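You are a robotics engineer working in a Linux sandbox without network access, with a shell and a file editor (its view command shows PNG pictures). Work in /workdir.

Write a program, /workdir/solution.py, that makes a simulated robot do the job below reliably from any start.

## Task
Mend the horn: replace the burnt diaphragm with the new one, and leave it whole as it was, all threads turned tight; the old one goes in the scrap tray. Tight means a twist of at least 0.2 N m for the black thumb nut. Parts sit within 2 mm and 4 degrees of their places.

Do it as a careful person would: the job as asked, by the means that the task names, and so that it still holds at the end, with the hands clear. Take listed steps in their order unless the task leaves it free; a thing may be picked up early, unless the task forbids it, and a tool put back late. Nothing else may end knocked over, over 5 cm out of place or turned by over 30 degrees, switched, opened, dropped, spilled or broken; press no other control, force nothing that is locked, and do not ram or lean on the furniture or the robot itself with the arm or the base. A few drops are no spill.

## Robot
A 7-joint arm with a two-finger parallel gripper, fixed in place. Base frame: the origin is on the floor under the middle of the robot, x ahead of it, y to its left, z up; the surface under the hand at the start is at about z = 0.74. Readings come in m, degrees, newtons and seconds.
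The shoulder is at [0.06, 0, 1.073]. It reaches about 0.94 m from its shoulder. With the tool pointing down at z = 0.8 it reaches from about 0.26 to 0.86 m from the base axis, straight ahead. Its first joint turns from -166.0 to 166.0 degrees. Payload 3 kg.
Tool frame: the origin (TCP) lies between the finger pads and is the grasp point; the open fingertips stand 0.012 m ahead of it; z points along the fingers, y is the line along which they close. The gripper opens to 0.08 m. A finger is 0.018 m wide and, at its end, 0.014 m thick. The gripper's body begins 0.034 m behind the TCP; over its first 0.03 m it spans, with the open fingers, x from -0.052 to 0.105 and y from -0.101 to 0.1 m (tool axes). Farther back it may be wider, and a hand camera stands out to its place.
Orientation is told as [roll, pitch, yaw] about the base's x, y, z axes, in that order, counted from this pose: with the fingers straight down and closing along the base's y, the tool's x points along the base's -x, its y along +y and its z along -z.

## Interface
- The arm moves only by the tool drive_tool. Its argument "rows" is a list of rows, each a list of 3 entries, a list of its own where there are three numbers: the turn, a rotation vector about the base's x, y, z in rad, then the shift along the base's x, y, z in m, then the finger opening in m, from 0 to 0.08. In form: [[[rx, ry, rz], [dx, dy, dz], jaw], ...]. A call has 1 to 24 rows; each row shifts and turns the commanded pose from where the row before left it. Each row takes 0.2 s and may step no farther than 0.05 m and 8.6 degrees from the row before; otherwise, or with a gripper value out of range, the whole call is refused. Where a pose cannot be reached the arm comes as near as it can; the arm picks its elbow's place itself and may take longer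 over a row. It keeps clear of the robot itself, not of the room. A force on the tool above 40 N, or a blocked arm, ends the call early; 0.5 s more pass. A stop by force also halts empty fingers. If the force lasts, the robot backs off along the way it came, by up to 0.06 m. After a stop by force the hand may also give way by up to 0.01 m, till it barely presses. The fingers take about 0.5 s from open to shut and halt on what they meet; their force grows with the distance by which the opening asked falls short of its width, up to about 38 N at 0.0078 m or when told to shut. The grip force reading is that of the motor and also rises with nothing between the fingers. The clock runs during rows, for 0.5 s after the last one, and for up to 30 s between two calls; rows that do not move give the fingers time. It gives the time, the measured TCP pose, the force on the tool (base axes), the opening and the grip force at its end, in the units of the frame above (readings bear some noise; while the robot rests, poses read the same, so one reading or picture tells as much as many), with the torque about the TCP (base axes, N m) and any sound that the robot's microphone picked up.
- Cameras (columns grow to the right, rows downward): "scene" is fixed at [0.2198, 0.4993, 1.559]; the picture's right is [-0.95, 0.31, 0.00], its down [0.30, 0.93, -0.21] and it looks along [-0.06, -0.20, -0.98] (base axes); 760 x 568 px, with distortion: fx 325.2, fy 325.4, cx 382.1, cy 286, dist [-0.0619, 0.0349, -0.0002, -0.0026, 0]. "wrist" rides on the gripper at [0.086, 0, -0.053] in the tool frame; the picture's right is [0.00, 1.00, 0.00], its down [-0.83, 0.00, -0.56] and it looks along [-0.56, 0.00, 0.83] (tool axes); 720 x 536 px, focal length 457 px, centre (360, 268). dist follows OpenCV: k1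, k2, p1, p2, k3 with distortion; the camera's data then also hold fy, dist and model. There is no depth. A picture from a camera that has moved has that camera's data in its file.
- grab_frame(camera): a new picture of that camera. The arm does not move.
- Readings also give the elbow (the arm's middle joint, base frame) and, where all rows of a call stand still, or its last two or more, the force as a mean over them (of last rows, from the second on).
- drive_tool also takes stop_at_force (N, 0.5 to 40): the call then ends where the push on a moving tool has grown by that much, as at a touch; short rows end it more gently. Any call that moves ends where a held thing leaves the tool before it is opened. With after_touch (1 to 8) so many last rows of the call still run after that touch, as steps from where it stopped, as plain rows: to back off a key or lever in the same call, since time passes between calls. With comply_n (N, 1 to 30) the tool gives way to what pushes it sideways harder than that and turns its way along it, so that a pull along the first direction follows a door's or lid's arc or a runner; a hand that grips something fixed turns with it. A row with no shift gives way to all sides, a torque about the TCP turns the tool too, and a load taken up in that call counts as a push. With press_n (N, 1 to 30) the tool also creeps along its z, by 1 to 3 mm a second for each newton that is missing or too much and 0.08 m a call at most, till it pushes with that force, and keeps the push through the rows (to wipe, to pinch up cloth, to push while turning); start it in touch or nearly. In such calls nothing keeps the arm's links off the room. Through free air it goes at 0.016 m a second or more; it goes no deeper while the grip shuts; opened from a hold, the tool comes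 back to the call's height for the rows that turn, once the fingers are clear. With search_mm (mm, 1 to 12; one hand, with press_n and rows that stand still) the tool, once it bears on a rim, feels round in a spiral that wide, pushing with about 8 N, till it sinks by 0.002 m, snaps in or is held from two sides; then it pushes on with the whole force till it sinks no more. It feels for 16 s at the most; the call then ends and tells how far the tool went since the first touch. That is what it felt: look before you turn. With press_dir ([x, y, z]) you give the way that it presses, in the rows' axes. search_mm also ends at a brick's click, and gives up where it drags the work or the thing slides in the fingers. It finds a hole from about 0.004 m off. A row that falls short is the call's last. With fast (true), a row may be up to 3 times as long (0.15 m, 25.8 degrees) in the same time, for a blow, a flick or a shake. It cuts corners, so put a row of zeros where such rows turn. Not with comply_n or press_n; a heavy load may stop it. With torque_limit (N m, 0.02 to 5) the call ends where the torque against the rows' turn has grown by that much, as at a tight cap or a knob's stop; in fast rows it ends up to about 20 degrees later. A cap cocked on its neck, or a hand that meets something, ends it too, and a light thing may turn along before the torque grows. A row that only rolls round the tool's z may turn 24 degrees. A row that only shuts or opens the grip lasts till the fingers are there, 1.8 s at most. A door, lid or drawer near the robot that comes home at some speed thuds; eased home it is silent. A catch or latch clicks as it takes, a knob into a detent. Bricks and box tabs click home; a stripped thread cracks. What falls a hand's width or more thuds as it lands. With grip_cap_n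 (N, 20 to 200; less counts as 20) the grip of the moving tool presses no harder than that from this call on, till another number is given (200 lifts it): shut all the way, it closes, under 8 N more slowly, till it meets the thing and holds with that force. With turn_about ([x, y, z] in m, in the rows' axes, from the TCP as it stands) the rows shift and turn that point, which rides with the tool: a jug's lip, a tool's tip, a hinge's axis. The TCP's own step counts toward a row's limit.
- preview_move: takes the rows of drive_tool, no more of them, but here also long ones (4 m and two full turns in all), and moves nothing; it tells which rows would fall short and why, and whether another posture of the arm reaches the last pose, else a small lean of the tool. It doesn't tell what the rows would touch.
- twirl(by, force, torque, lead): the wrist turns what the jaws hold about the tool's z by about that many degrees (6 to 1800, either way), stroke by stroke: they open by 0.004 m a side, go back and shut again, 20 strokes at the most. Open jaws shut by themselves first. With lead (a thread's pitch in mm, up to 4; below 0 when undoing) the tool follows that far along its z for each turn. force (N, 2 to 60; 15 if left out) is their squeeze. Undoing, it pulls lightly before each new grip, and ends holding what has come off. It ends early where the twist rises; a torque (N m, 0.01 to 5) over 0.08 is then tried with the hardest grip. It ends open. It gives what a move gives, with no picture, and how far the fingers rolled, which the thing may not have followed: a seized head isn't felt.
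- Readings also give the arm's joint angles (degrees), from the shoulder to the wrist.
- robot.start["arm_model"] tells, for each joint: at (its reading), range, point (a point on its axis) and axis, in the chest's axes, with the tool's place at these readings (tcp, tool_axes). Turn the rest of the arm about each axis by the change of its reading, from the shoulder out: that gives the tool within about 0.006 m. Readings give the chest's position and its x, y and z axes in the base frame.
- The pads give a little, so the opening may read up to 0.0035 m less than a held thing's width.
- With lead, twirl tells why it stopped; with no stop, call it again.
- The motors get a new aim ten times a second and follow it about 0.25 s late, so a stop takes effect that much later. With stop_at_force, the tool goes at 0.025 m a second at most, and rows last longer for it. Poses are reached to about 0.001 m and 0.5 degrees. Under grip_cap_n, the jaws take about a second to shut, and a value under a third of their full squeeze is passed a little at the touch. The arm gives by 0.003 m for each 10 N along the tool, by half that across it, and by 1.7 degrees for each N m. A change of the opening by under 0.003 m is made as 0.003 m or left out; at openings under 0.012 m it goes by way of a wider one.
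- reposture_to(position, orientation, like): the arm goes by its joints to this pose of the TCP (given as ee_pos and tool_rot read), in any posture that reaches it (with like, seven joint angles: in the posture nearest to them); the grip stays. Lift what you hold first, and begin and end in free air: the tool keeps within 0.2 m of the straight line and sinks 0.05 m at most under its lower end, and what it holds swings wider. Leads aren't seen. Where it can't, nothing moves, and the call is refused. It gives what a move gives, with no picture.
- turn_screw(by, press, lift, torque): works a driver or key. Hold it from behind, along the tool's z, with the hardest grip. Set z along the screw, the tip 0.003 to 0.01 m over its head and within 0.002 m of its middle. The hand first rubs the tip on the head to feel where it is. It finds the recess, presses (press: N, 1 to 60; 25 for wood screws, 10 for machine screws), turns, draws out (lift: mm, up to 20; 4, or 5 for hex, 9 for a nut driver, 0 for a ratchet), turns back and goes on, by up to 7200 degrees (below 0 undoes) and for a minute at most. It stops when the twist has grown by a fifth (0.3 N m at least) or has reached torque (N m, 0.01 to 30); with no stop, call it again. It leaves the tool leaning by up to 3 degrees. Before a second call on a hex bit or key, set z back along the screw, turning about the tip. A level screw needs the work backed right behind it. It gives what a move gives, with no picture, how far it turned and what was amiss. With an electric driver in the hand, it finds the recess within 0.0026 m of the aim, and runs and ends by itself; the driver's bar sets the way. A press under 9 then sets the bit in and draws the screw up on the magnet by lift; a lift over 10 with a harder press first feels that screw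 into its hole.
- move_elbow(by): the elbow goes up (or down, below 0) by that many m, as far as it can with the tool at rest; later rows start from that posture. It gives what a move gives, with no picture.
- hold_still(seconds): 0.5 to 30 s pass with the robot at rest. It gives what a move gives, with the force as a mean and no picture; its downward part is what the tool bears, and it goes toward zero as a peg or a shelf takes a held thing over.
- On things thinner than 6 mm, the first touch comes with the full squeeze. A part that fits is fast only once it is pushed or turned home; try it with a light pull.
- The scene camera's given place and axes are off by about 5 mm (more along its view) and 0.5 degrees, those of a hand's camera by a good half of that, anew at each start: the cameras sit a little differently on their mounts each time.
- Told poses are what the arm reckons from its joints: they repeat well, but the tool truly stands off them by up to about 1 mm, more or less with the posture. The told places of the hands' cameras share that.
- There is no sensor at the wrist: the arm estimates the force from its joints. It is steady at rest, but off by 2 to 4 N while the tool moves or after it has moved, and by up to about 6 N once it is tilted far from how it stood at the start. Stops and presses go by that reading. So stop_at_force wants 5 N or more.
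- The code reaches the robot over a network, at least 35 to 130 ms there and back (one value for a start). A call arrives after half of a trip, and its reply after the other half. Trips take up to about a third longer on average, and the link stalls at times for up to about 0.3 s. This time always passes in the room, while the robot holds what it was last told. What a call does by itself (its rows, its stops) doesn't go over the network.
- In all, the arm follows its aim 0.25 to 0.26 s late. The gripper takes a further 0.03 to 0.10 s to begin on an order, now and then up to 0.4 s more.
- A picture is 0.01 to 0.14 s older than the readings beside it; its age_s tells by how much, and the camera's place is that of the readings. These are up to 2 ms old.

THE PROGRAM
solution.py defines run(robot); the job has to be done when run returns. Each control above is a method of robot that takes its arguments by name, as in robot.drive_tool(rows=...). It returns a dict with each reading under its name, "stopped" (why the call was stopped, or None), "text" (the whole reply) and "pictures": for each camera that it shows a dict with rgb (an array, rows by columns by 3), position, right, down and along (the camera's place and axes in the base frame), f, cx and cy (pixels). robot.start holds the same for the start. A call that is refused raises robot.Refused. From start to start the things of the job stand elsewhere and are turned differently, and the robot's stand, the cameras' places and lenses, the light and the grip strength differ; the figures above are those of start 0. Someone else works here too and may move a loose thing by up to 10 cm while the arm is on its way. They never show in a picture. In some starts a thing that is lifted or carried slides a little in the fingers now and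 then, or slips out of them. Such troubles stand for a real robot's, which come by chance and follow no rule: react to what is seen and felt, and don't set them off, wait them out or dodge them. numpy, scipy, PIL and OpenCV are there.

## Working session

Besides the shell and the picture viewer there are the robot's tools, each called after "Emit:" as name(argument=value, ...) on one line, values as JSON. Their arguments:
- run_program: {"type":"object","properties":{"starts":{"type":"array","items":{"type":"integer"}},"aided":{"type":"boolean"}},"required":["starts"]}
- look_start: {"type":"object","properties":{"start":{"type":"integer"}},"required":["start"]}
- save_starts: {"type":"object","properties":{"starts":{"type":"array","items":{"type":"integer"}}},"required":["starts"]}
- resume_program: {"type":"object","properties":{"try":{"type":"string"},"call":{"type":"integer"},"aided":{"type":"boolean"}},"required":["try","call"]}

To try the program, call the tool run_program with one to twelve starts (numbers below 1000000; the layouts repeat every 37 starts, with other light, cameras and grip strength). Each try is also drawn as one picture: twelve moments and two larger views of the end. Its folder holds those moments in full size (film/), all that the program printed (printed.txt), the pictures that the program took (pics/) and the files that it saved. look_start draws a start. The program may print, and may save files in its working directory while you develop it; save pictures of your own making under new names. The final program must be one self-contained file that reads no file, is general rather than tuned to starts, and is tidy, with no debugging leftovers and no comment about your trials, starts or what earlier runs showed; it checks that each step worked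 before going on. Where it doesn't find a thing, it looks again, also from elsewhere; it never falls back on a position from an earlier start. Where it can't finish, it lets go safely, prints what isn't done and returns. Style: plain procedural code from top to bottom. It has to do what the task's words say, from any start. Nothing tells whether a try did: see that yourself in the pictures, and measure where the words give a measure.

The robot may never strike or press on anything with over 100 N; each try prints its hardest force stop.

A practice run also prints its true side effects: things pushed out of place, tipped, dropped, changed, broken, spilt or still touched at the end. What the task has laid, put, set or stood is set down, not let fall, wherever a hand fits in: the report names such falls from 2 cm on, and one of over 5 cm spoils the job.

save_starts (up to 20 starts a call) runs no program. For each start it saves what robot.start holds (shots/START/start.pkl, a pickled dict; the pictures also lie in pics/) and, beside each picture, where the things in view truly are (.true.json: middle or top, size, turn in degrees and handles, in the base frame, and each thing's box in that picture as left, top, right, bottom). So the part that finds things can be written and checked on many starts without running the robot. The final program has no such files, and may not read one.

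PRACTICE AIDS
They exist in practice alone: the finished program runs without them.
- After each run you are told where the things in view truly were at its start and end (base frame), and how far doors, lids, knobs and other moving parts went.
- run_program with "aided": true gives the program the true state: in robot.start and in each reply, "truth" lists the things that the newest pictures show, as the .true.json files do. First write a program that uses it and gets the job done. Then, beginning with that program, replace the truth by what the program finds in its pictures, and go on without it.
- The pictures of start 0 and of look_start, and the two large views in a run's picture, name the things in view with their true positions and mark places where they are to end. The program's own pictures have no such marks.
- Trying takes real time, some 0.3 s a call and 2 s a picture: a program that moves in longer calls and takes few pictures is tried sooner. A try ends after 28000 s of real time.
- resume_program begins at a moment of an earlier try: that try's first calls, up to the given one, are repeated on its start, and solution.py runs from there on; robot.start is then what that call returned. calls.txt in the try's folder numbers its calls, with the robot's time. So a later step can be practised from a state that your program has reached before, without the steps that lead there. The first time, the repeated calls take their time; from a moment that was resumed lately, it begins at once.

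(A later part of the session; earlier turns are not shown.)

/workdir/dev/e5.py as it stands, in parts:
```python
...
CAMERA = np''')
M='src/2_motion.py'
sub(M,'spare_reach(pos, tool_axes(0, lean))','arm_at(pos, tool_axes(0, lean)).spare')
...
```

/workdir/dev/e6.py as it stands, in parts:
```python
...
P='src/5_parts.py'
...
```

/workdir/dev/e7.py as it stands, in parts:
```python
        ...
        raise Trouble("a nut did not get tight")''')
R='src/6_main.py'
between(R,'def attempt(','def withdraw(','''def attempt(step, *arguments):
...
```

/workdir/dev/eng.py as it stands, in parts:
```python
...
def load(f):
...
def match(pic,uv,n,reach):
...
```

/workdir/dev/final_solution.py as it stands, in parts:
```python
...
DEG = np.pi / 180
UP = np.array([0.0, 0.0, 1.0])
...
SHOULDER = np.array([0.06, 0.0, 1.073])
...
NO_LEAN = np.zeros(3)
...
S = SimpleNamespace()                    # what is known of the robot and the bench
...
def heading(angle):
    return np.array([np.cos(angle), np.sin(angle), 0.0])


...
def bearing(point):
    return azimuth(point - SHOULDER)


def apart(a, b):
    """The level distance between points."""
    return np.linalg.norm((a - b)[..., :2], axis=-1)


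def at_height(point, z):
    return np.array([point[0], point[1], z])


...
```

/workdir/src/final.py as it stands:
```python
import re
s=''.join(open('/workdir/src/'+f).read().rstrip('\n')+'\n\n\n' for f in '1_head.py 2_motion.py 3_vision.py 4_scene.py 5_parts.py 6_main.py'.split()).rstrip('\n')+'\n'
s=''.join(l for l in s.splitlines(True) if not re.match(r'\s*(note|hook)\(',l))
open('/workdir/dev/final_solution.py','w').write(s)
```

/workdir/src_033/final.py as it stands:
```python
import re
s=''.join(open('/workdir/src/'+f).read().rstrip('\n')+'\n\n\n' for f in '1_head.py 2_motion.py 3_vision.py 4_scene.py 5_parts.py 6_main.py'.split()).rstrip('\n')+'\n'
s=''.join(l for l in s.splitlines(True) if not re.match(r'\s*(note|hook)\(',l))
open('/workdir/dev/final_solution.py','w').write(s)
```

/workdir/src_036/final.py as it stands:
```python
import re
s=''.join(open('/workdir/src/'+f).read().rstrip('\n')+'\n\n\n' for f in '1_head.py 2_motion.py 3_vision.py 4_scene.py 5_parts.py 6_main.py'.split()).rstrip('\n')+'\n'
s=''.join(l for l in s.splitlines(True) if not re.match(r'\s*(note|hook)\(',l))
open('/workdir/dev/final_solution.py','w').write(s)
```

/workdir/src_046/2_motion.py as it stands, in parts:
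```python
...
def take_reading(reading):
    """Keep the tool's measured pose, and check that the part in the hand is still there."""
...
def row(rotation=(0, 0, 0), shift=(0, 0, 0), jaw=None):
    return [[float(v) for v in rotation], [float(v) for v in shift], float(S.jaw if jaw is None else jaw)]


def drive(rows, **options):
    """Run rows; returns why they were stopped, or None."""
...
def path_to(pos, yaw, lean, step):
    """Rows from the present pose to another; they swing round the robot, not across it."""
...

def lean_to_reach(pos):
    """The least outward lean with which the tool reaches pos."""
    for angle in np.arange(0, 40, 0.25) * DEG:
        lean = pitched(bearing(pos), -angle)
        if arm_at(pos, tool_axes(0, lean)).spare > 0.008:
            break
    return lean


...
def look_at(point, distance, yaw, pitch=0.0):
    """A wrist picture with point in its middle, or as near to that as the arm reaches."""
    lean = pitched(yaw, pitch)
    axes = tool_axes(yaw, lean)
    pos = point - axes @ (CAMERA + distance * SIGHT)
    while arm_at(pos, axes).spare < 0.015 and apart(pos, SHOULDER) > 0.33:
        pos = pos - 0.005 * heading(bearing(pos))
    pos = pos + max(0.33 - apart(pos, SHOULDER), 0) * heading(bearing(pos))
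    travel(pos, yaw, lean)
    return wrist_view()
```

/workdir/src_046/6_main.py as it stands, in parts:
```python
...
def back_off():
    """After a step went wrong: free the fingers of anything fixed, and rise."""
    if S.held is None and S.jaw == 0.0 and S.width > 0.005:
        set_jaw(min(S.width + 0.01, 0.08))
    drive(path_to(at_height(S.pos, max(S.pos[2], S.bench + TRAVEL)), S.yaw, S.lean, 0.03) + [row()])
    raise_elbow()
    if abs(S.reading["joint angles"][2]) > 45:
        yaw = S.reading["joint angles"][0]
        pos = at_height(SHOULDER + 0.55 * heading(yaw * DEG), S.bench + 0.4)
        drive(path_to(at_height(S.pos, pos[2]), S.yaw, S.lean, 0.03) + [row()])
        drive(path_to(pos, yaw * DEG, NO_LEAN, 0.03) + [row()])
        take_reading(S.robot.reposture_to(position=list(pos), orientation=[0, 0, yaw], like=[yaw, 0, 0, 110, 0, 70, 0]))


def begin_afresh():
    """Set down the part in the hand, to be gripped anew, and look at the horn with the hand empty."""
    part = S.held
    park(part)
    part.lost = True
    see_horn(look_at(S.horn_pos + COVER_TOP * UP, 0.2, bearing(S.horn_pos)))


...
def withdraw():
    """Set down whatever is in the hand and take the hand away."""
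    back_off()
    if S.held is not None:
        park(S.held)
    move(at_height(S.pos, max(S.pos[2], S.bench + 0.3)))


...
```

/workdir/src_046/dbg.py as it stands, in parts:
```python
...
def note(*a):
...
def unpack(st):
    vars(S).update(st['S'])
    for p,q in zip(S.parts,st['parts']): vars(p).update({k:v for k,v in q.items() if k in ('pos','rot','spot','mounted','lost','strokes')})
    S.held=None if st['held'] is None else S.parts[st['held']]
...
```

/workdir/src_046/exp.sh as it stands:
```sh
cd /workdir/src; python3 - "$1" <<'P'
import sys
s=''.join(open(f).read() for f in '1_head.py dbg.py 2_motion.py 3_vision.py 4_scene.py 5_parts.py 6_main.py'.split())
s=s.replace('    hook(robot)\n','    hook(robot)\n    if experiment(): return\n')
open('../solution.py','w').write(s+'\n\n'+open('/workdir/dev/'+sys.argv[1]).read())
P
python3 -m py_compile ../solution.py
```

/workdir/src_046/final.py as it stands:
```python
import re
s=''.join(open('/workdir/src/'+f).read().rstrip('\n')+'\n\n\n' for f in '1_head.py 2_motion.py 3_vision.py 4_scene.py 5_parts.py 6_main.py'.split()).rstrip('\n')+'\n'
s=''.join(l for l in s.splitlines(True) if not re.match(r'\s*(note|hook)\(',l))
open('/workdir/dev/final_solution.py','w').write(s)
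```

```bash
cd /workdir; grep -B6 -A3 "TROUBLE" runs/048_start312/log.txt | cut -c1-190; echo; grep -B2 "passed its limit" runs/048_start314/log.txt | cut -c1-190; echo; grep -E "nut height|^==" runs/048_start319/log.txt | tail -7 | cut -c1-80
```

```text
   drive 21 {} t728.9 p[0.4604, 0.5558, 0.8689] r[0.1, 0.2, 8.3] F[-9.9, 1.2, 1.1] T[-0.04, -0.11, 0.14] w0.0246 g42 J[70, 39, -18, 94, 15, 49, 36]  
   drive 21 {} t734.2 p[0.4597, 0.556, 0.8685] r[0.1, 0.2, 8.4] F[-11.3, 0.5, 1.0] T[0.03, -0.1, -0.03] w0.0246 g43 J[70, 39, -18, 94, 15, 49, 36]  
   drive 21 {} t739.6 p[0.4595, 0.5561, 0.868] r[0.0, 0.3, 8.6] F[-9.9, 1.8, 0.6] T[-0.07, -0.1, 0.11] w0.0246 g43 J[71, 39, -19, 94, 17, 49, 35]  
   drive 21 {} t745.2 p[0.4597, 0.5564, 0.8673] r[0.0, 0.4, 8.4] F[-10.7, 1.0, 1.3] T[0.05, -0.13, -0.02] w0.0246 g43 J[71, 39, -19, 94, 16, 49, 35]  
   drive 2 {} t746.8 p[0.4597, 0.5564, 0.8673] r[0.0, 0.3, 8.2] F[0.5, 0.0, -0.6] T[-0.01, -0.08, 0.0] w0.0398 g0 J[71, 39, -19, 94, 16, 49, 36]  
   drive 3 {} t748.0 p[0.4658, 0.5545, 0.9179] r[0.1, 0.2, 8.3] F[0.8, -0.2, -2.1] T[-0.02, 0.04, 0.02] w0.0398 g0 J[71, 35, -20, 93, 14, 54, 36]  
 TROUBLE the arm fell short: None
   drive 2 {} t749.0 p[0.4658, 0.5544, 0.9244] r[0.1, 0.2, 8.3] F[0.5, -0.1, -0.6] T[0.03, -0.02, -0.05] w0.0398 g0 J[71, 34, -20, 93, 14, 54, 37]  
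   drive 12 {} t752.0 p[0.4652, 0.5533, 0.9245] r[0.2, 0.0, 87.7] F[0.7, 0.0, -1.0] T[0.09, 0.11, 0.03] w0.0398 g0 J[59, 33, -7, 93, 5, 53, -37]  
   drive 15 {} t755.6 p[0.4668, 0.5518, 0.925] r[-0.1, 0.1, -171.4] F[0.3, -0.4, -1.2] T[0.13, 0.0, -0.01] w0.0398 g0 J[44, 33, 10, 93, -7, 53, -130]  

   drive 3 {} t978.7 p[0.4535, 0.3658, 0.8824] r[-0.5, 0.2, 177.9] F[-0.5, -1.2, -0.1] T[0.08, 0.03, -0.04] w0.0244 g43 J[26, 15, 16, 130, -7, 34, -130]  
   drive 2 {} t979.7 p[0.4534, 0.366, 0.8824] r[0.0, 0.3, 177.9] F[0.4, -1.3, -0.4] T[0.1, 0.09, 0.03] w0.0244 g43 J[26, 15, 15, 130, -7, 35, -129]  
   drive 5 {'stop_at_force': 6} t981.1 p[0.4533, 0.3657, 0.8759] r[-0.1, 0.2, 177.9] F[-0.9, -1.0, 0.8] T[0.1, 0.12, 0.09] w0.0244 g43 J[26, 16, 15, 130, -7, 34, -129] stopped in row 5: the 

  nut height 0.7518 [0.0584, -0.1714, -0.1077]
  nut height 0.7623 [0.0477, -0.1355, -0.3941]
  nut height 0.7292 [0.1405, -0.1405, -0.2783]
  nut height 0.7396 [0.0768, -0.1614, -0.3014]
  nut height 0.638 [0.0949, 0.0331, 0.375]
  nut height 0.7459 [0.2129, -0.1918, -0.2813]
== see that the burnt diaphragm is still in the tray 1713
```

```bash
cd /workdir; L=runs/048_start311/log.txt; grep -n -E "TROUBLE| pick | set down|  see |  held |lying thumb nut 3|the held" $L | sed -n '5,24p' | cut -c1-215; echo; n=$(grep -n "found no way" $L | head -1 | cut -d: -f1); sed -n "$((n-8)),$((n))p" $L | cut -c1-150
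```

```text
268: set down thumb nut [0.3415, 0.4278, 0.74] 20 0 0 -4.559
272:   drive 6 {} t335.7 p[0.3531, 0.4353, 0.9246] r[0.0, 0.0, 83.6] F[0.7, -0.5, -0.3] T[0.04, -0.05, -0.18] w0.0000 g32 J[28, 9, 27, 131, -6, 40, -22] stopped in row 4: the held thing left the tool; the commanded 
273: TROUBLE the thumb nut slipped out of the fingers
382:  lying thumb nut 3 [0.891, 0.1918, 0.74] 0.4429 [0.898, 0.2049, 0.7647] [-0.853, -0.046, -0.5199]
445:  lying thumb nut 3 [0.3454, 0.2698, 0.74] 0.4389 [0.3512, 0.2638, 0.7607] [-0.0015, -0.9049, -0.4257]
467:  lying thumb nut 3 [0.5801, 0.2297, 0.74] 0.2721 [0.5802, 0.2538, 0.7711] [0.0057, -0.8257, -0.5641]
475:  lying thumb nut 3 [0.5245, 0.7413, 0.74] 0.2667 [0.5412, 0.7553, 0.75] [-0.9615, 0.0237, 0.2739]
483:  lying thumb nut 3 [0.1771, 0.7036, 0.74] 0.2493 [0.1649, 0.6983, 0.7592] [0.5605, -0.6682, -0.4891]
491:  lying thumb nut 3 [0.4282, 0.4959, 0.744] 0.2745 [0.4166, 0.4798, 0.7602] [-0.1107, 0.8559, 0.5051]
499:  lying thumb nut 3 [0.4976, 0.7496, 0.74] 0.2304 [0.506, 0.743, 0.7577] [0.2978, -0.8402, -0.4531]
507:  lying thumb nut 3 [0.5863, 0.252, 0.74] 0.3164 [0.5856, 0.2582, 0.7716] [0.0065, -0.8537, -0.5208]
516:  lying thumb nut 3 [0.688, 0.2597, 0.74] 0.3487 [0.6834, 0.2532, 0.7492] [0.0081, 0.8658, 0.5003]
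524:  lying thumb nut 3 [0.4134, 0.5048, 0.744] 0.296 [0.41, 0.4811, 0.7565] [-0.1147, 0.8827, 0.4557]
532:  lying thumb nut 3 [0.3344, 0.4976, 0.744] 0.3116 [0.3341, 0.492, 0.7541] [0.0347, 0.9657, 0.2573]
541:  lying thumb nut 3 [0.683, 0.2266, 0.74] 0.2712 [0.694, 0.2301, 0.7528] [-0.5707, 0.8211, -0.0085]
549:  lying thumb nut 3 [0.6517, 0.2494, 0.74] 0.358 [0.6371, 0.2522, 0.7491] [0.0242, 0.8593, 0.5108]
557:  lying thumb nut 3 [0.4513, 0.2597, 0.74] 0.3623 [0.4458, 0.2507, 0.7482] [0.0081, 0.8561, 0.5168]
558: TROUBLE the thumb nut was not found
602:  lying thumb nut 3 [0.5491, 0.3466, 0.74] None None None
748:  lying thumb nut 3 [0.8906, 0.2379, 0.74] 0.4408 [0.9119, 0.2388, 0.7592] [-0.8313, 0.0121, -0.5557]

    PIC 173 held None
  lying thumb nut 3 [0.4572, 0.2596, 0.74] 0.3601 [0.4476, 0.2507, 0.748] [0.0093, 0.8546, 0.5193]
 TROUBLE the thumb nut was not found
   drive 2 {} t1121.0 p[0.5023, 0.1901, 0.944] r[-0.1, 0.1, 123.2] F[0.2, 1.6, 0.5] T[-0.28, -0.11, -0.15] w0.0000 g32 J[134, 0, -111, 139, 0, 40, -10
   elbow t1121.9 p[0.5023, 0.1901, 0.944] r[-0.1, 0.1, 123.2] F[0.2, 1.7, 0.5] T[-0.3, -0.1, -0.15] w0.0000 g33 J[134, 0, -111, 139, 0, 40, -100]  
   drive 8 {} t1124.2 p[0.5026, 0.1897, 1.1403] r[-0.1, 0.1, 123.2] F[-0.2, 0.5, -0.1] T[-0.01, -0.19, -0.11] w0.0000 g33 J[139, 26, -125, 122, 22, 74
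   drive 24 {} t1129.0 p[0.2286, 0.4826, 1.1397] r[-0.3, 0.1, 127.9] F[0.5, 0.1, 1.3] T[-0.1, -0.14, -0.06] w0.0000 g32 J[128, 98, -132, 110, 82, 131,
   drive 13 {} t1129.9 p[0.2279, 0.4824, 1.1396] r[-0.4, 0.1, 127.9] F[1.0, -0.4, 1.0] T[-0.07, -0.04, -0.06] w0.0000 g32 J[128, 98, -132, 110, 82, 13
 TROUBLE it found no way there; nothing moved
```

```bash
cd /workdir; cat > dev/t36.py <<'E'
import glob,re,numpy as np
for f in sorted(glob.glob('/workdir/runs/0[2-4]*/log.txt')):
    L=open(f).read().split('\n'); P=[]
    for i,l in enumerate(L):
        m=re.search(r' t([\d.]+) p(\[.*?\])',l)
        if m: P.append(np.array(eval(m.group(2))))
        if 'TROUBLE the thumb nut slipped' in l:
            inj=any('FAULT' in k for k in L[i-3:i]); p=P[-1]; v=P[-1]-P[-2]; q=None
            for k in L[i+1:]:
                m=re.match(r' pick thumb nut (\[.*?\]) (\[.*?\])',k)
                if m: q=np.array(eval(m.group(1))); ax=eval(m.group(2)); break
            s='%s %s h%.2f at %s move %s'%(f[14:26],'inj ' if inj else 'REAL',p[2]-0.755,p[:2].round(2),v.round(2))
            print(s,'LOST' if q is None else 'went %.2f %s z%.2f up%.1f'%(np.linalg.norm((q-p)[:2]),(q-p)[:2].round(2),q[2]-.74,ax[2]))
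E
python3 dev/t36.py
```

```text
024_start101 inj  h0.17 at [0.54 0.46] move [ 0.02 -0.02 -0.  ] went 0.23 [ 0.15 -0.17] z0.00 up1.0
024_start101 inj  h0.17 at [0.45 0.51] move [ 0.01  0.08 -0.  ] went 0.36 [ 0.25 -0.26] z0.01 up0.5
024_start102 inj  h0.17 at [0.55 0.52] move [-0.01 -0.1   0.  ] went 0.03 [0.   0.03] z0.11 up1.0
024_start102 inj  h0.17 at [0.32 0.49] move [-0.04 -0.02 -0.  ] went 0.02 [0.02 0.01] z0.00 up1.0
024_start103 inj  h0.17 at [0.23 0.46] move [-0.    0.    0.16] went 0.14 [0.11 0.09] z0.00 up1.0
024_start103 inj  h0.17 at [0.2  0.59] move [ 0.   -0.    0.16] went 0.04 [-0.01 -0.04] z0.02 up-1.0
024_start103 inj  h0.17 at [0.55 0.52] move [ 0.05  0.   -0.  ] went 0.03 [-0.03 -0.  ] z0.11 up1.0
024_start104 inj  h0.17 at [0.54 0.4 ] move [ 0.02 -0.05 -0.  ] went 0.01 [-0.    0.01] z-0.00 up1.0
024_start104 inj  h0.17 at [0.4  0.53] move [0.06 0.06 0.  ] went 0.02 [-0.01 -0.01] z-0.00 up1.0
024_start104 inj  h0.17 at [0.33 0.51] move [ 0.07  0.03 -0.  ] went 0.15 [-0.15  0.03] z0.02 up-1.0
024_start104 inj  h0.17 at [0.62 0.4 ] move [-0.   -0.    0.16] went 0.01 [ 0. -0.] z0.01 up-0.0
024_start104 inj  h0.17 at [0.57 0.49] move [-0.03  0.08 -0.  ] went 0.01 [ 0.   -0.01] z-0.00 up1.0
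033_start219 inj  h0.17 at [0.36 0.39] move [-0.03 -0.07  0.  ] went 0.00 [0. 0.] z0.00 up1.0
033_start220 inj  h0.17 at [0.53 0.46] move [-0.   -0.    0.16] went 0.04 [-0.02 -0.03] z0.02 up-1.0
033_start220 inj  h0.17 at [0.38 0.46] move [-0.05 -0.06 -0.  ] went 0.15 [0.12 0.09] z0.02 up-1.0
033_start221 REAL h0.12 at [0.64 0.44] move [-0.    0.   -0.05] went 0.01 [-0.   -0.01] z-0.00 up1.0
033_start221 inj  h0.12 at [0.08 0.54] move [-0.  -0.   0.1] went 0.00 [0. 0.] z-0.00 up1.0
033_start221 inj  h0.17 at [0.38 0.54] move [-0.13  0.03  0.  ] went 0.03 [ 0.03 -0.  ] z0.12 up1.0
033_start222 inj  h0.17 at [0.32 0.35] move [-0.05 -0.05 -0.  ] went 0.03 [0.02 0.02] z0.00 up1.0
033_start223 inj  h0.17 at [0.37 0.54] move [-0.   -0.04 -0.  ] went 0.16 [-0.11 -0.11] z0.00 up1.0
033_start223 inj  h0.09 at [0.51 0.44] move [-0.   -0.    0.08] went 0.05 [-0.04  0.03] z0.02 up-1.0
033_start223 inj  h0.17 at [0.38 0.58] move [0.07 0.01 0.  ] went 0.44 [-0.43 -0.09] z0.00 up1.0
048_start311 REAL h0.09 at [0.56 0.34] move [-0.   -0.   -0.03] LOST
048_start311 REAL h0.17 at [0.35 0.44] move [-0.04 -0.02 -0.  ] LOST
048_start317 REAL h0.10 at [0.19 0.38] move [ 0.   -0.   -0.01] went 0.26 [0.22 0.14] z0.00 up1.0
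```

```bash
cd /workdir; grep -o -E "J\[[^]]*\]" runs/048_start311/log.txt | awk -F'[][, ]+' '{printf "%s/%s/%s ", $2,$3,$4}' | tr ' ' '\n' | awk -F/ '{if($3>50||$3<-50) printf "%d:%s ", NR,$0}' | cut -c1-900; echo; echo; grep -n -E "TROUBLE|state call" runs/033_start224/log.txt | tail -22 | cut -c1-90 | head -8; grep -o -E "t[0-9.]+ p\[[^]]*\] r\[[^]]*\].*J\[[^]]*\]" runs/033_start224/log.txt | sed -E 's/ F\[.*J/ J/' | tail -3; cat runs/035_start224/log.txt | cut -c1-140 | head; tail -3 runs/033_start224/calls.txt; grep -n "reposture" runs/048_start311/calls.txt | head -2; grep -E " 11(1[0-9]|2[0-9])\.[0-9] s" runs/048_start311/calls.txt
```

```text
171:12/-41/53 226:74/-1/-51 227:74/-1/-51 228:74/-1/-51 362:96/7/-74 363:125/21/-92 364:128/11/-95 365:139/35/-96 366:149/30/-115 367:134/0/-111 368:134/0/-111 369:134/0/-111 370:139/26/-125 371:128/98/-132 372:128/98/-132 373:128/98/-132 374:128/98/-132 375:128/98/-132 376:128/98/-132 377:128/98/-132 378:128/98/-132 379:129/98/-132 380:129/98/-132 381:129/98/-132 382:129/98/-132 383:129/98/-132 384:129/98/-132 385:129/98/-132 386:129/98/-132 387:128/98/-132 388:128/98/-132 389:128/98/-132 390:128/98/-132 391:129/98/-132 392:129/98/-132 393:129/98/-132 394:129/98/-132 395:129/98/-132 396:129/98/-132 397:129/98/-132 398:129/98/-132 399:129/98/-132 400:129/98/-132 401:129/98/-132 402:129/98/-132 403:129/98/-132 404:129/98/-132 405:129/98/-132 406:129/98/-132 407:129/98/-132 408:129/98/-132 409:129/98/-132 410:129/98/-132 411:129/98/-132 412:129/98/-132 413:129/98/-132 414:129/98/-132 415:1


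140: state call 81
214: state call 129
296: state call 185
334: state call 210
361: TROUBLE the burnt diaphragm slipped out of the fingers
533: TROUBLE the arm fell short: None
537: TROUBLE it found no way there; nothing moved
541: TROUBLE it found no way there; nothing moved
t622.5 p[-0.3212, 0.303, 1.2649] r[-0.3, 0.1, 67.5] J[66, 60, 124, 98, -51, 114, 115]
t623.3 p[-0.3212, 0.303, 1.2649] r[-0.3, 0.1, 67.5] J[66, 60, 124, 98, -51, 114, 115]
t624.1 p[-0.3212, 0.303, 1.2649] r[-0.3, 0.1, 67.5] J[66, 60, 124, 98, -51, 114, 115]
   drive 2 {} t581.2 p[-0.3217, 0.3036, 0.9449] r[-0.3, 0.1, 67.5] F[0.1, -0.8, -1.1] T[0.05, 0.02, -0.09] w0.0000 g35 J[55, 60, 93, 132, -6
   elbow t582.1 p[-0.3217, 0.3036, 0.9449] r[-0.3, 0.1, 67.5] F[0.1, -0.9, -1.1] T[0.07, 0.04, -0.09] w0.0000 g35 J[55, 60, 93, 132, -65, 73
   drive 8 {} t584.3 p[-0.3214, 0.3034, 1.1407] r[-0.3, 0.1, 67.5] F[0.5, 0.4, -0.8] T[-0.09, 0.09, -0.01] w0.0000 g35 J[60, 68, 117, 116, -
   drive 24 {} t589.6 p[0.2656, 0.5005, 1.1399] r[0.2, -0.1, 57.3] F[0.3, 1.5, -0.2] T[-0.18, 0.16, -0.06] w0.0000 g35 J[1, 81, 119, 106, -7
   drive 5 {} t591.2 p[0.3724, 0.4528, 1.1404] r[0.1, -0.1, 55.6] F[0.3, -0.3, 1.5] T[0.11, 0.16, -0.14] w0.0000 g35 J[-9, 82, 119, 104, -73
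after t595.5 p[0.3723, 0.4532, 1.1403] r[0.0, 0.0, 55.4] F[0.9, 0.9, -1.5] T[-0.12, 0.19, -0.12] w0.0000 g35 J[39, -2, 15, 110, 0, 71, 0]  
   drive 3 {} t596.6 p[0.3244, 0.447, 1.1304] r[-0.1, 8.1, 59.4] F[0.0, 0.4, 0.3] T[0.11, 0.06, -0.07] w0.0000 g35 J[41, -2, 17, 110, 0, 79,
    PIC 1 held None
      truth horn[0.445, 0.651, 0.802] y5 t0; diap[0.371, 0.478, 0.749] y-16 t0; cove[0.589, 0.508, 0.762] y-51 t0; nut[0.289, 0.543, 0.748] 
320 622.5 s drive_tool
321 623.3 s move_elbow
322 624.1 s drive_tool
302:302 607.6 s reposture_to
536 1111.0 s drive_tool
537 1111.2 s grab_frame
538 1114.2 s drive_tool
539 1114.3 s grab_frame
540 1117.3 s drive_tool
541 1117.5 s grab_frame
542 1121.0 s drive_tool
543 1121.9 s move_elbow
544 1124.2 s drive_tool
545 1129.0 s drive_tool
546 1129.9 s drive_tool
```

```bash
cd /workdir; python3 - <<'E'
s=open('src/6_main.py').read()
a=s[s.index('    if abs(S.reading["joint angles"][2]) > 45:'):s.index('def begin_afresh')]
open('src/6_main.py','w').write(s.replace(a,'    unwind()\n\n\n'))
s=open('src/2_motion.py').read()
s=s.replace('''def lean_to_reach(pos):''','''def unwind():
    """The shoulder's joints can wind up against each other; if they have, turn them back high over the bench."""
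    if abs(S.reading["joint angles"][2]) > 50:
        yaw = bearing(S.pos)
        pos = at_height(SHOULDER + 0.52 * heading(yaw), S.bench + 0.39)
        drive(path_to(at_height(S.pos, pos[2]), S.yaw, S.lean, 0.03) + [row()])
        drive(path_to(pos, yaw, NO_LEAN, 0.03) + [row()])
        take_reading(S.robot.reposture_to(position=list(pos), orientation=[0, 0, yaw / DEG],
                                          like=[yaw / DEG, 0, 0, 110, 0, 70, 0]))
        note("   unwound", S.reading)


def lean_to_reach(pos):''')
a='''    pos = pos + max(0.33 - apart(pos, SHOULDER), 0) * heading(bearing(pos))
'''
s=s.replace(a,a+'    unwind()\n')
open('src/2_motion.py','w').write(s)
E
grep "state call" runs/048_start311/log.txt | tail -1
cat > dev/x14.py <<'E'
def experiment():
    unpack(pickle.load(open(sorted(__import__('glob').glob('/workdir/runs/048_start311/state_*.pkl'),key=lambda f:int(f.split('_')[-1][:-4]))[-1],'rb'))); S.jaw=0.0; take_reading(S.robot.start)
    back_off(); note('after',S.reading)
    rng=np.random.default_rng(2); worst=0
    for k in range(14):
        foot=at_height(SHOULDER+rng.uniform(0.36,0.72)*heading(rng.uniform(15,85)*DEG),S.bench)
        for side in (-70,10,90):
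            global wrist_view
            wrist_view=lambda: None
            look_at(foot+0.01*UP,0.3,bearing(foot)+side*DEG); worst=max(worst,abs(S.reading['joint angles'][2]))
    print('worst',worst); withdraw()
    return True
E
sh src/exp.sh x14.py
```

```text
 state call 106
```

Emit:
resume_program(try="048_start311", call=541)

```text
start 311: the program ran to its end; ended at 1311 s after 69 calls; force stops 0; side effects: hd nut1 on the floor; picture: runs/049_start311/film.png
truly, at the start (base frame, m): horn driver middle [0.59, 0.536, 0.801], turned -1.0 degrees; diaphragm middle [0.753, 0.473, 0.749], turned 18.0 degrees; driver cover middle [0.59, 0.536, 0.854], turned -1.0 degrees; black thumb nut middle [0.591, 0.582, 0.862], turned -1.0 degrees; black thumb nut middle [0.549, 0.514, 0.862], turned -1.0 degrees; black thumb nut middle [0.629, 0.512, 0.862], turned -1.0 degrees; scrap tray top [0.38, 0.55, 0.744], turned 0.0 degrees
truly, at the end (base frame, m): horn driver middle [0.589, 0.536, 0.801], turned -1.0 degrees; diaphragm middle [0.753, 0.473, 0.749], turned 18.0 degrees; driver cover middle [0.589, 0.536, 0.854], turned -1.0 degrees; black thumb nut middle [0.628, 0.512, 0.862], turned -1.0 degrees; scrap tray top [0.38, 0.55, 0.744], turned 0.0 degrees; scrap tray middle [0.38, 0.55, 0.752], turned 0.0 degrees; blue plug middle [0.124, 0.538, 0.747], turned 0.0 degrees; blue lead middle [0.1, 0.414, 0.743]; horn driver leaflet middle [0.468, 0.789, 0.873], turned -6.0 degrees; blue plug middle [0.076, 0.538, 0.747], turned 0.0 degrees; test speaker middle [0.1, 0.685, 0.786], turned 0.0 degrees
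worst 61.7
```

```bash
cd /workdir; grep -E "unwound|^after|TROUBLE" runs/049_start311/log.txt | sed -E 's/ F\[.*J/ J/' | cut -c1-130; head -5 runs/049_start311/log.txt | sed -E 's/ F\[.*J/ J/' | cut -c1-130; tail -1 runs/049_start311/log.txt | sed -E 's/ F\[.*J/ J/' | cut -c1-130; grep -n "unwind" src/*.py; sed -n '/^def leave_nut/,/^def put_on/p' src/5_parts.py
```

```text
   unwound t1129.5 p[0.5379, 0.2056, 1.1302] r[-0.1, -0.2, 23.1] J[23, -7, 0, 118, 0, 68, 0]  
after t1129.5 p[0.5379, 0.2056, 1.1302] r[-0.1, -0.2, 23.1] J[23, -7, 0, 118, 0, 68, 0]  
   unwound t1183.8 p[0.5751, 0.0714, 1.1301] r[0.0, 0.1, 7.8] J[7, -6, 0, 117, 0, 69, 0]  
   unwound t1299.5 p[0.2397, 0.4878, 1.1296] r[0.0, 0.1, 70.0] J[68, -6, 1, 117, 0, 69, 0]  
   drive 2 {} t1118.5 p[0.5022, 0.1898, 0.9439] r[-0.1, 0.1, 123.2] J[134, 0, -111, 139, 0, 40, -100]  
   elbow t1119.4 p[0.5022, 0.1898, 0.9439] r[-0.1, 0.1, 123.2] J[134, 0, -111, 139, 0, 40, -100]  
   drive 8 {} t1121.6 p[0.5019, 0.1906, 1.1301] r[-0.1, 0.1, 123.2] J[141, 25, -126, 124, 21, 72, -116]  
   drive 15 {} t1125.3 p[0.539, 0.2041, 1.1301] r[-0.2, -0.2, 23.2] J[115, 37, -107, 115, 35, 79, -27]  
   unwound t1129.5 p[0.5379, 0.2056, 1.1302] r[-0.1, -0.2, 23.1] J[23, -7, 0, 118, 0, 68, 0]  
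   drive 4 {} t1311.0 p[0.3698, 0.4367, 1.0395] r[-0.2, 0.1, 153.5] J[52, 0, 2, 123, 0, 56, -98]  
src/2_motion.py:96:def unwind():
src/2_motion.py:141:    unwind()
src/6_main.py:24:    unwind()
def leave_nut(nut):
    """Open the fingers and rise clear of a nut that stays on its stud."""
    set_jaw(nut.opening)
    move(S.pos + 0.05 * UP)


def put_on(nut):
```

```bash
cd /workdir; cat > dev/t37.py <<'E'
import glob,re,numpy as np
R=[]
for f in sorted(glob.glob('/workdir/runs/04[38]_*/log.txt')):
    step='';F=[]
    for l in list(open(f))+['==']:
        if l.startswith('=='):
            if F: R.append((max(F),step,f[14:26],np.round(F).astype(int).tolist()))
            step=l[3:16];F=[]
        m=re.match(r'   drive 21 .* F(\[.*?\])',l)
        if m: F.append(np.hypot(*eval(m.group(1))[:2]))
R.sort(key=lambda r:-r[0]); print(len(R),np.percentile([r[0] for r in R],[50,75,90,100]).round(1))
for r in R[:6]: print(r[1:])
E
python3 dev/t37.py; n=$(grep -n TROUBLE runs/048_start312/log.txt | head -1 | cut -d: -f1); sed -n "$((n-26)),$((n-9))p" runs/048_start312/log.txt | sed -E 's/ T\[[^]]*\]//' | cut -c1-150
```

```text
118 [ 4.5  6.5  8.4 12.8]
('tighten nut 1', '048_start312', [8, 9, 6, 13, 12, 10, 11, 10, 11])
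('undo nut 3 34', '043_start242', [4, 3, 2, 5, 3, 3, 5, 10, 5, 11, 8, 12])
('tighten nut 1', '043_start239', [11, 9, 12, 10, 11, 7, 8, 11, 8])
('tighten nut 1', '043_start242', [7, 6, 6, 11, 3, 4, 8, 3, 8])
('tighten nut 2', '043_start237', [7, 4, 7, 9, 6, 9, 10, 9, 7])
('tighten nut 3', '048_start312', [9, 10, 6, 7, 5, 6, 5, 6, 5])
  first touch [-0.4324, -0.3673, 1.8074]
   drive 24 {'press_n': 8, 'search_mm': 4} t685.8 p[0.4635, 0.5527, 0.8753] r[0.2, 0.1, -171.6] F[-4.7, -7.3, 8.1] w0.0246 g43 J[43, 37, 12, 94, -10, 
searched [-2.4324, 0.1327, -0.1926]
   drive 10 {} t688.4 p[0.4617, 0.5528, 0.8748] r[0.1, 0.3, 8.4] F[-11.6, -11.4, 9.2] w0.0246 g43 J[71, 38, -20, 94, 16, 49, 35]  
   drive 2 {} t689.4 p[0.4618, 0.5529, 0.8748] r[0.0, 0.4, 8.4] F[-10.5, -10.0, 4.1] w0.0246 g43 J[71, 38, -20, 94, 16, 50, 35]  
  pull 0
   drive 2 {} t690.4 p[0.4618, 0.5529, 0.8748] r[-0.1, 0.4, 8.4] F[-9.9, -9.4, 2.1] w0.0246 g42 J[71, 38, -20, 94, 16, 50, 35]  
  pull 0
   drive 2 {} t691.4 p[0.4618, 0.5529, 0.8749] r[-0.1, 0.5, 8.4] F[-8.9, -8.2, -1.6] w0.0246 g44 J[71, 38, -20, 94, 16, 50, 35]  
  pull 0.1
   drive 2 {} t692.4 p[0.4619, 0.5531, 0.8749] r[-0.1, 0.5, 8.4] F[-9.5, -8.0, -2.2] w0.0246 g43 J[71, 38, -20, 94, 16, 50, 35]  
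  pull 0.1
   drive 2 {} t693.4 p[0.4619, 0.5531, 0.8749] r[-0.1, 0.5, 8.5] F[-5.7, -3.4, -7.8] w0.0246 g43 J[71, 38, -20, 94, 16, 50, 35]  
  pull 0.1
   drive 1 {} t694.2 p[0.462, 0.5532, 0.8748] r[0.0, 0.5, 8.5] F[-9.9, -8.8, 8.5] w0.0246 g43 J[70, 38, -20, 94, 16, 50, 35]  
   drive 21 {} t699.9 p[0.461, 0.5548, 0.8712] r[0.0, 0.4, 8.6] F[-7.5, -1.7, 1.1] w0.0246 g43 J[70, 39, -19, 94, 16, 49, 35]  
   drive 21 {} t705.6 p[0.4614, 0.555, 0.8708] r[0.1, 0.4, 8.1] F[-8.8, -1.8, 0.2] w0.0246 g43 J[70, 39, -18, 94, 16, 49, 36]  
   drive 21 {} t711.5 p[0.4615, 0.5551, 0.8704] r[0.1, 0.3, 8.1] F[-5.9, 1.8, -0.7] w0.0246 g43 J[70, 39, -19, 94, 16, 49, 36]  
```

```bash
cd /workdir; rm -rf src_050; cp -r src src_050; python3 src/final.py && cp dev/final_solution.py solution.py; python3 dev/lint.py dev/final_solution.py; python3 -m py_compile solution.py; awk 'length>120' solution.py | wc -l; grep -n -E "note\(|hook\(|pickle|open\(|truth" solution.py; wc -l solution.py; md5sum solution.py
```

```text
unused top ['run']
S stored never read []
0
1562 solution.py
6d368aa61ada0fbf49f0a7515cb85072  solution.py
```

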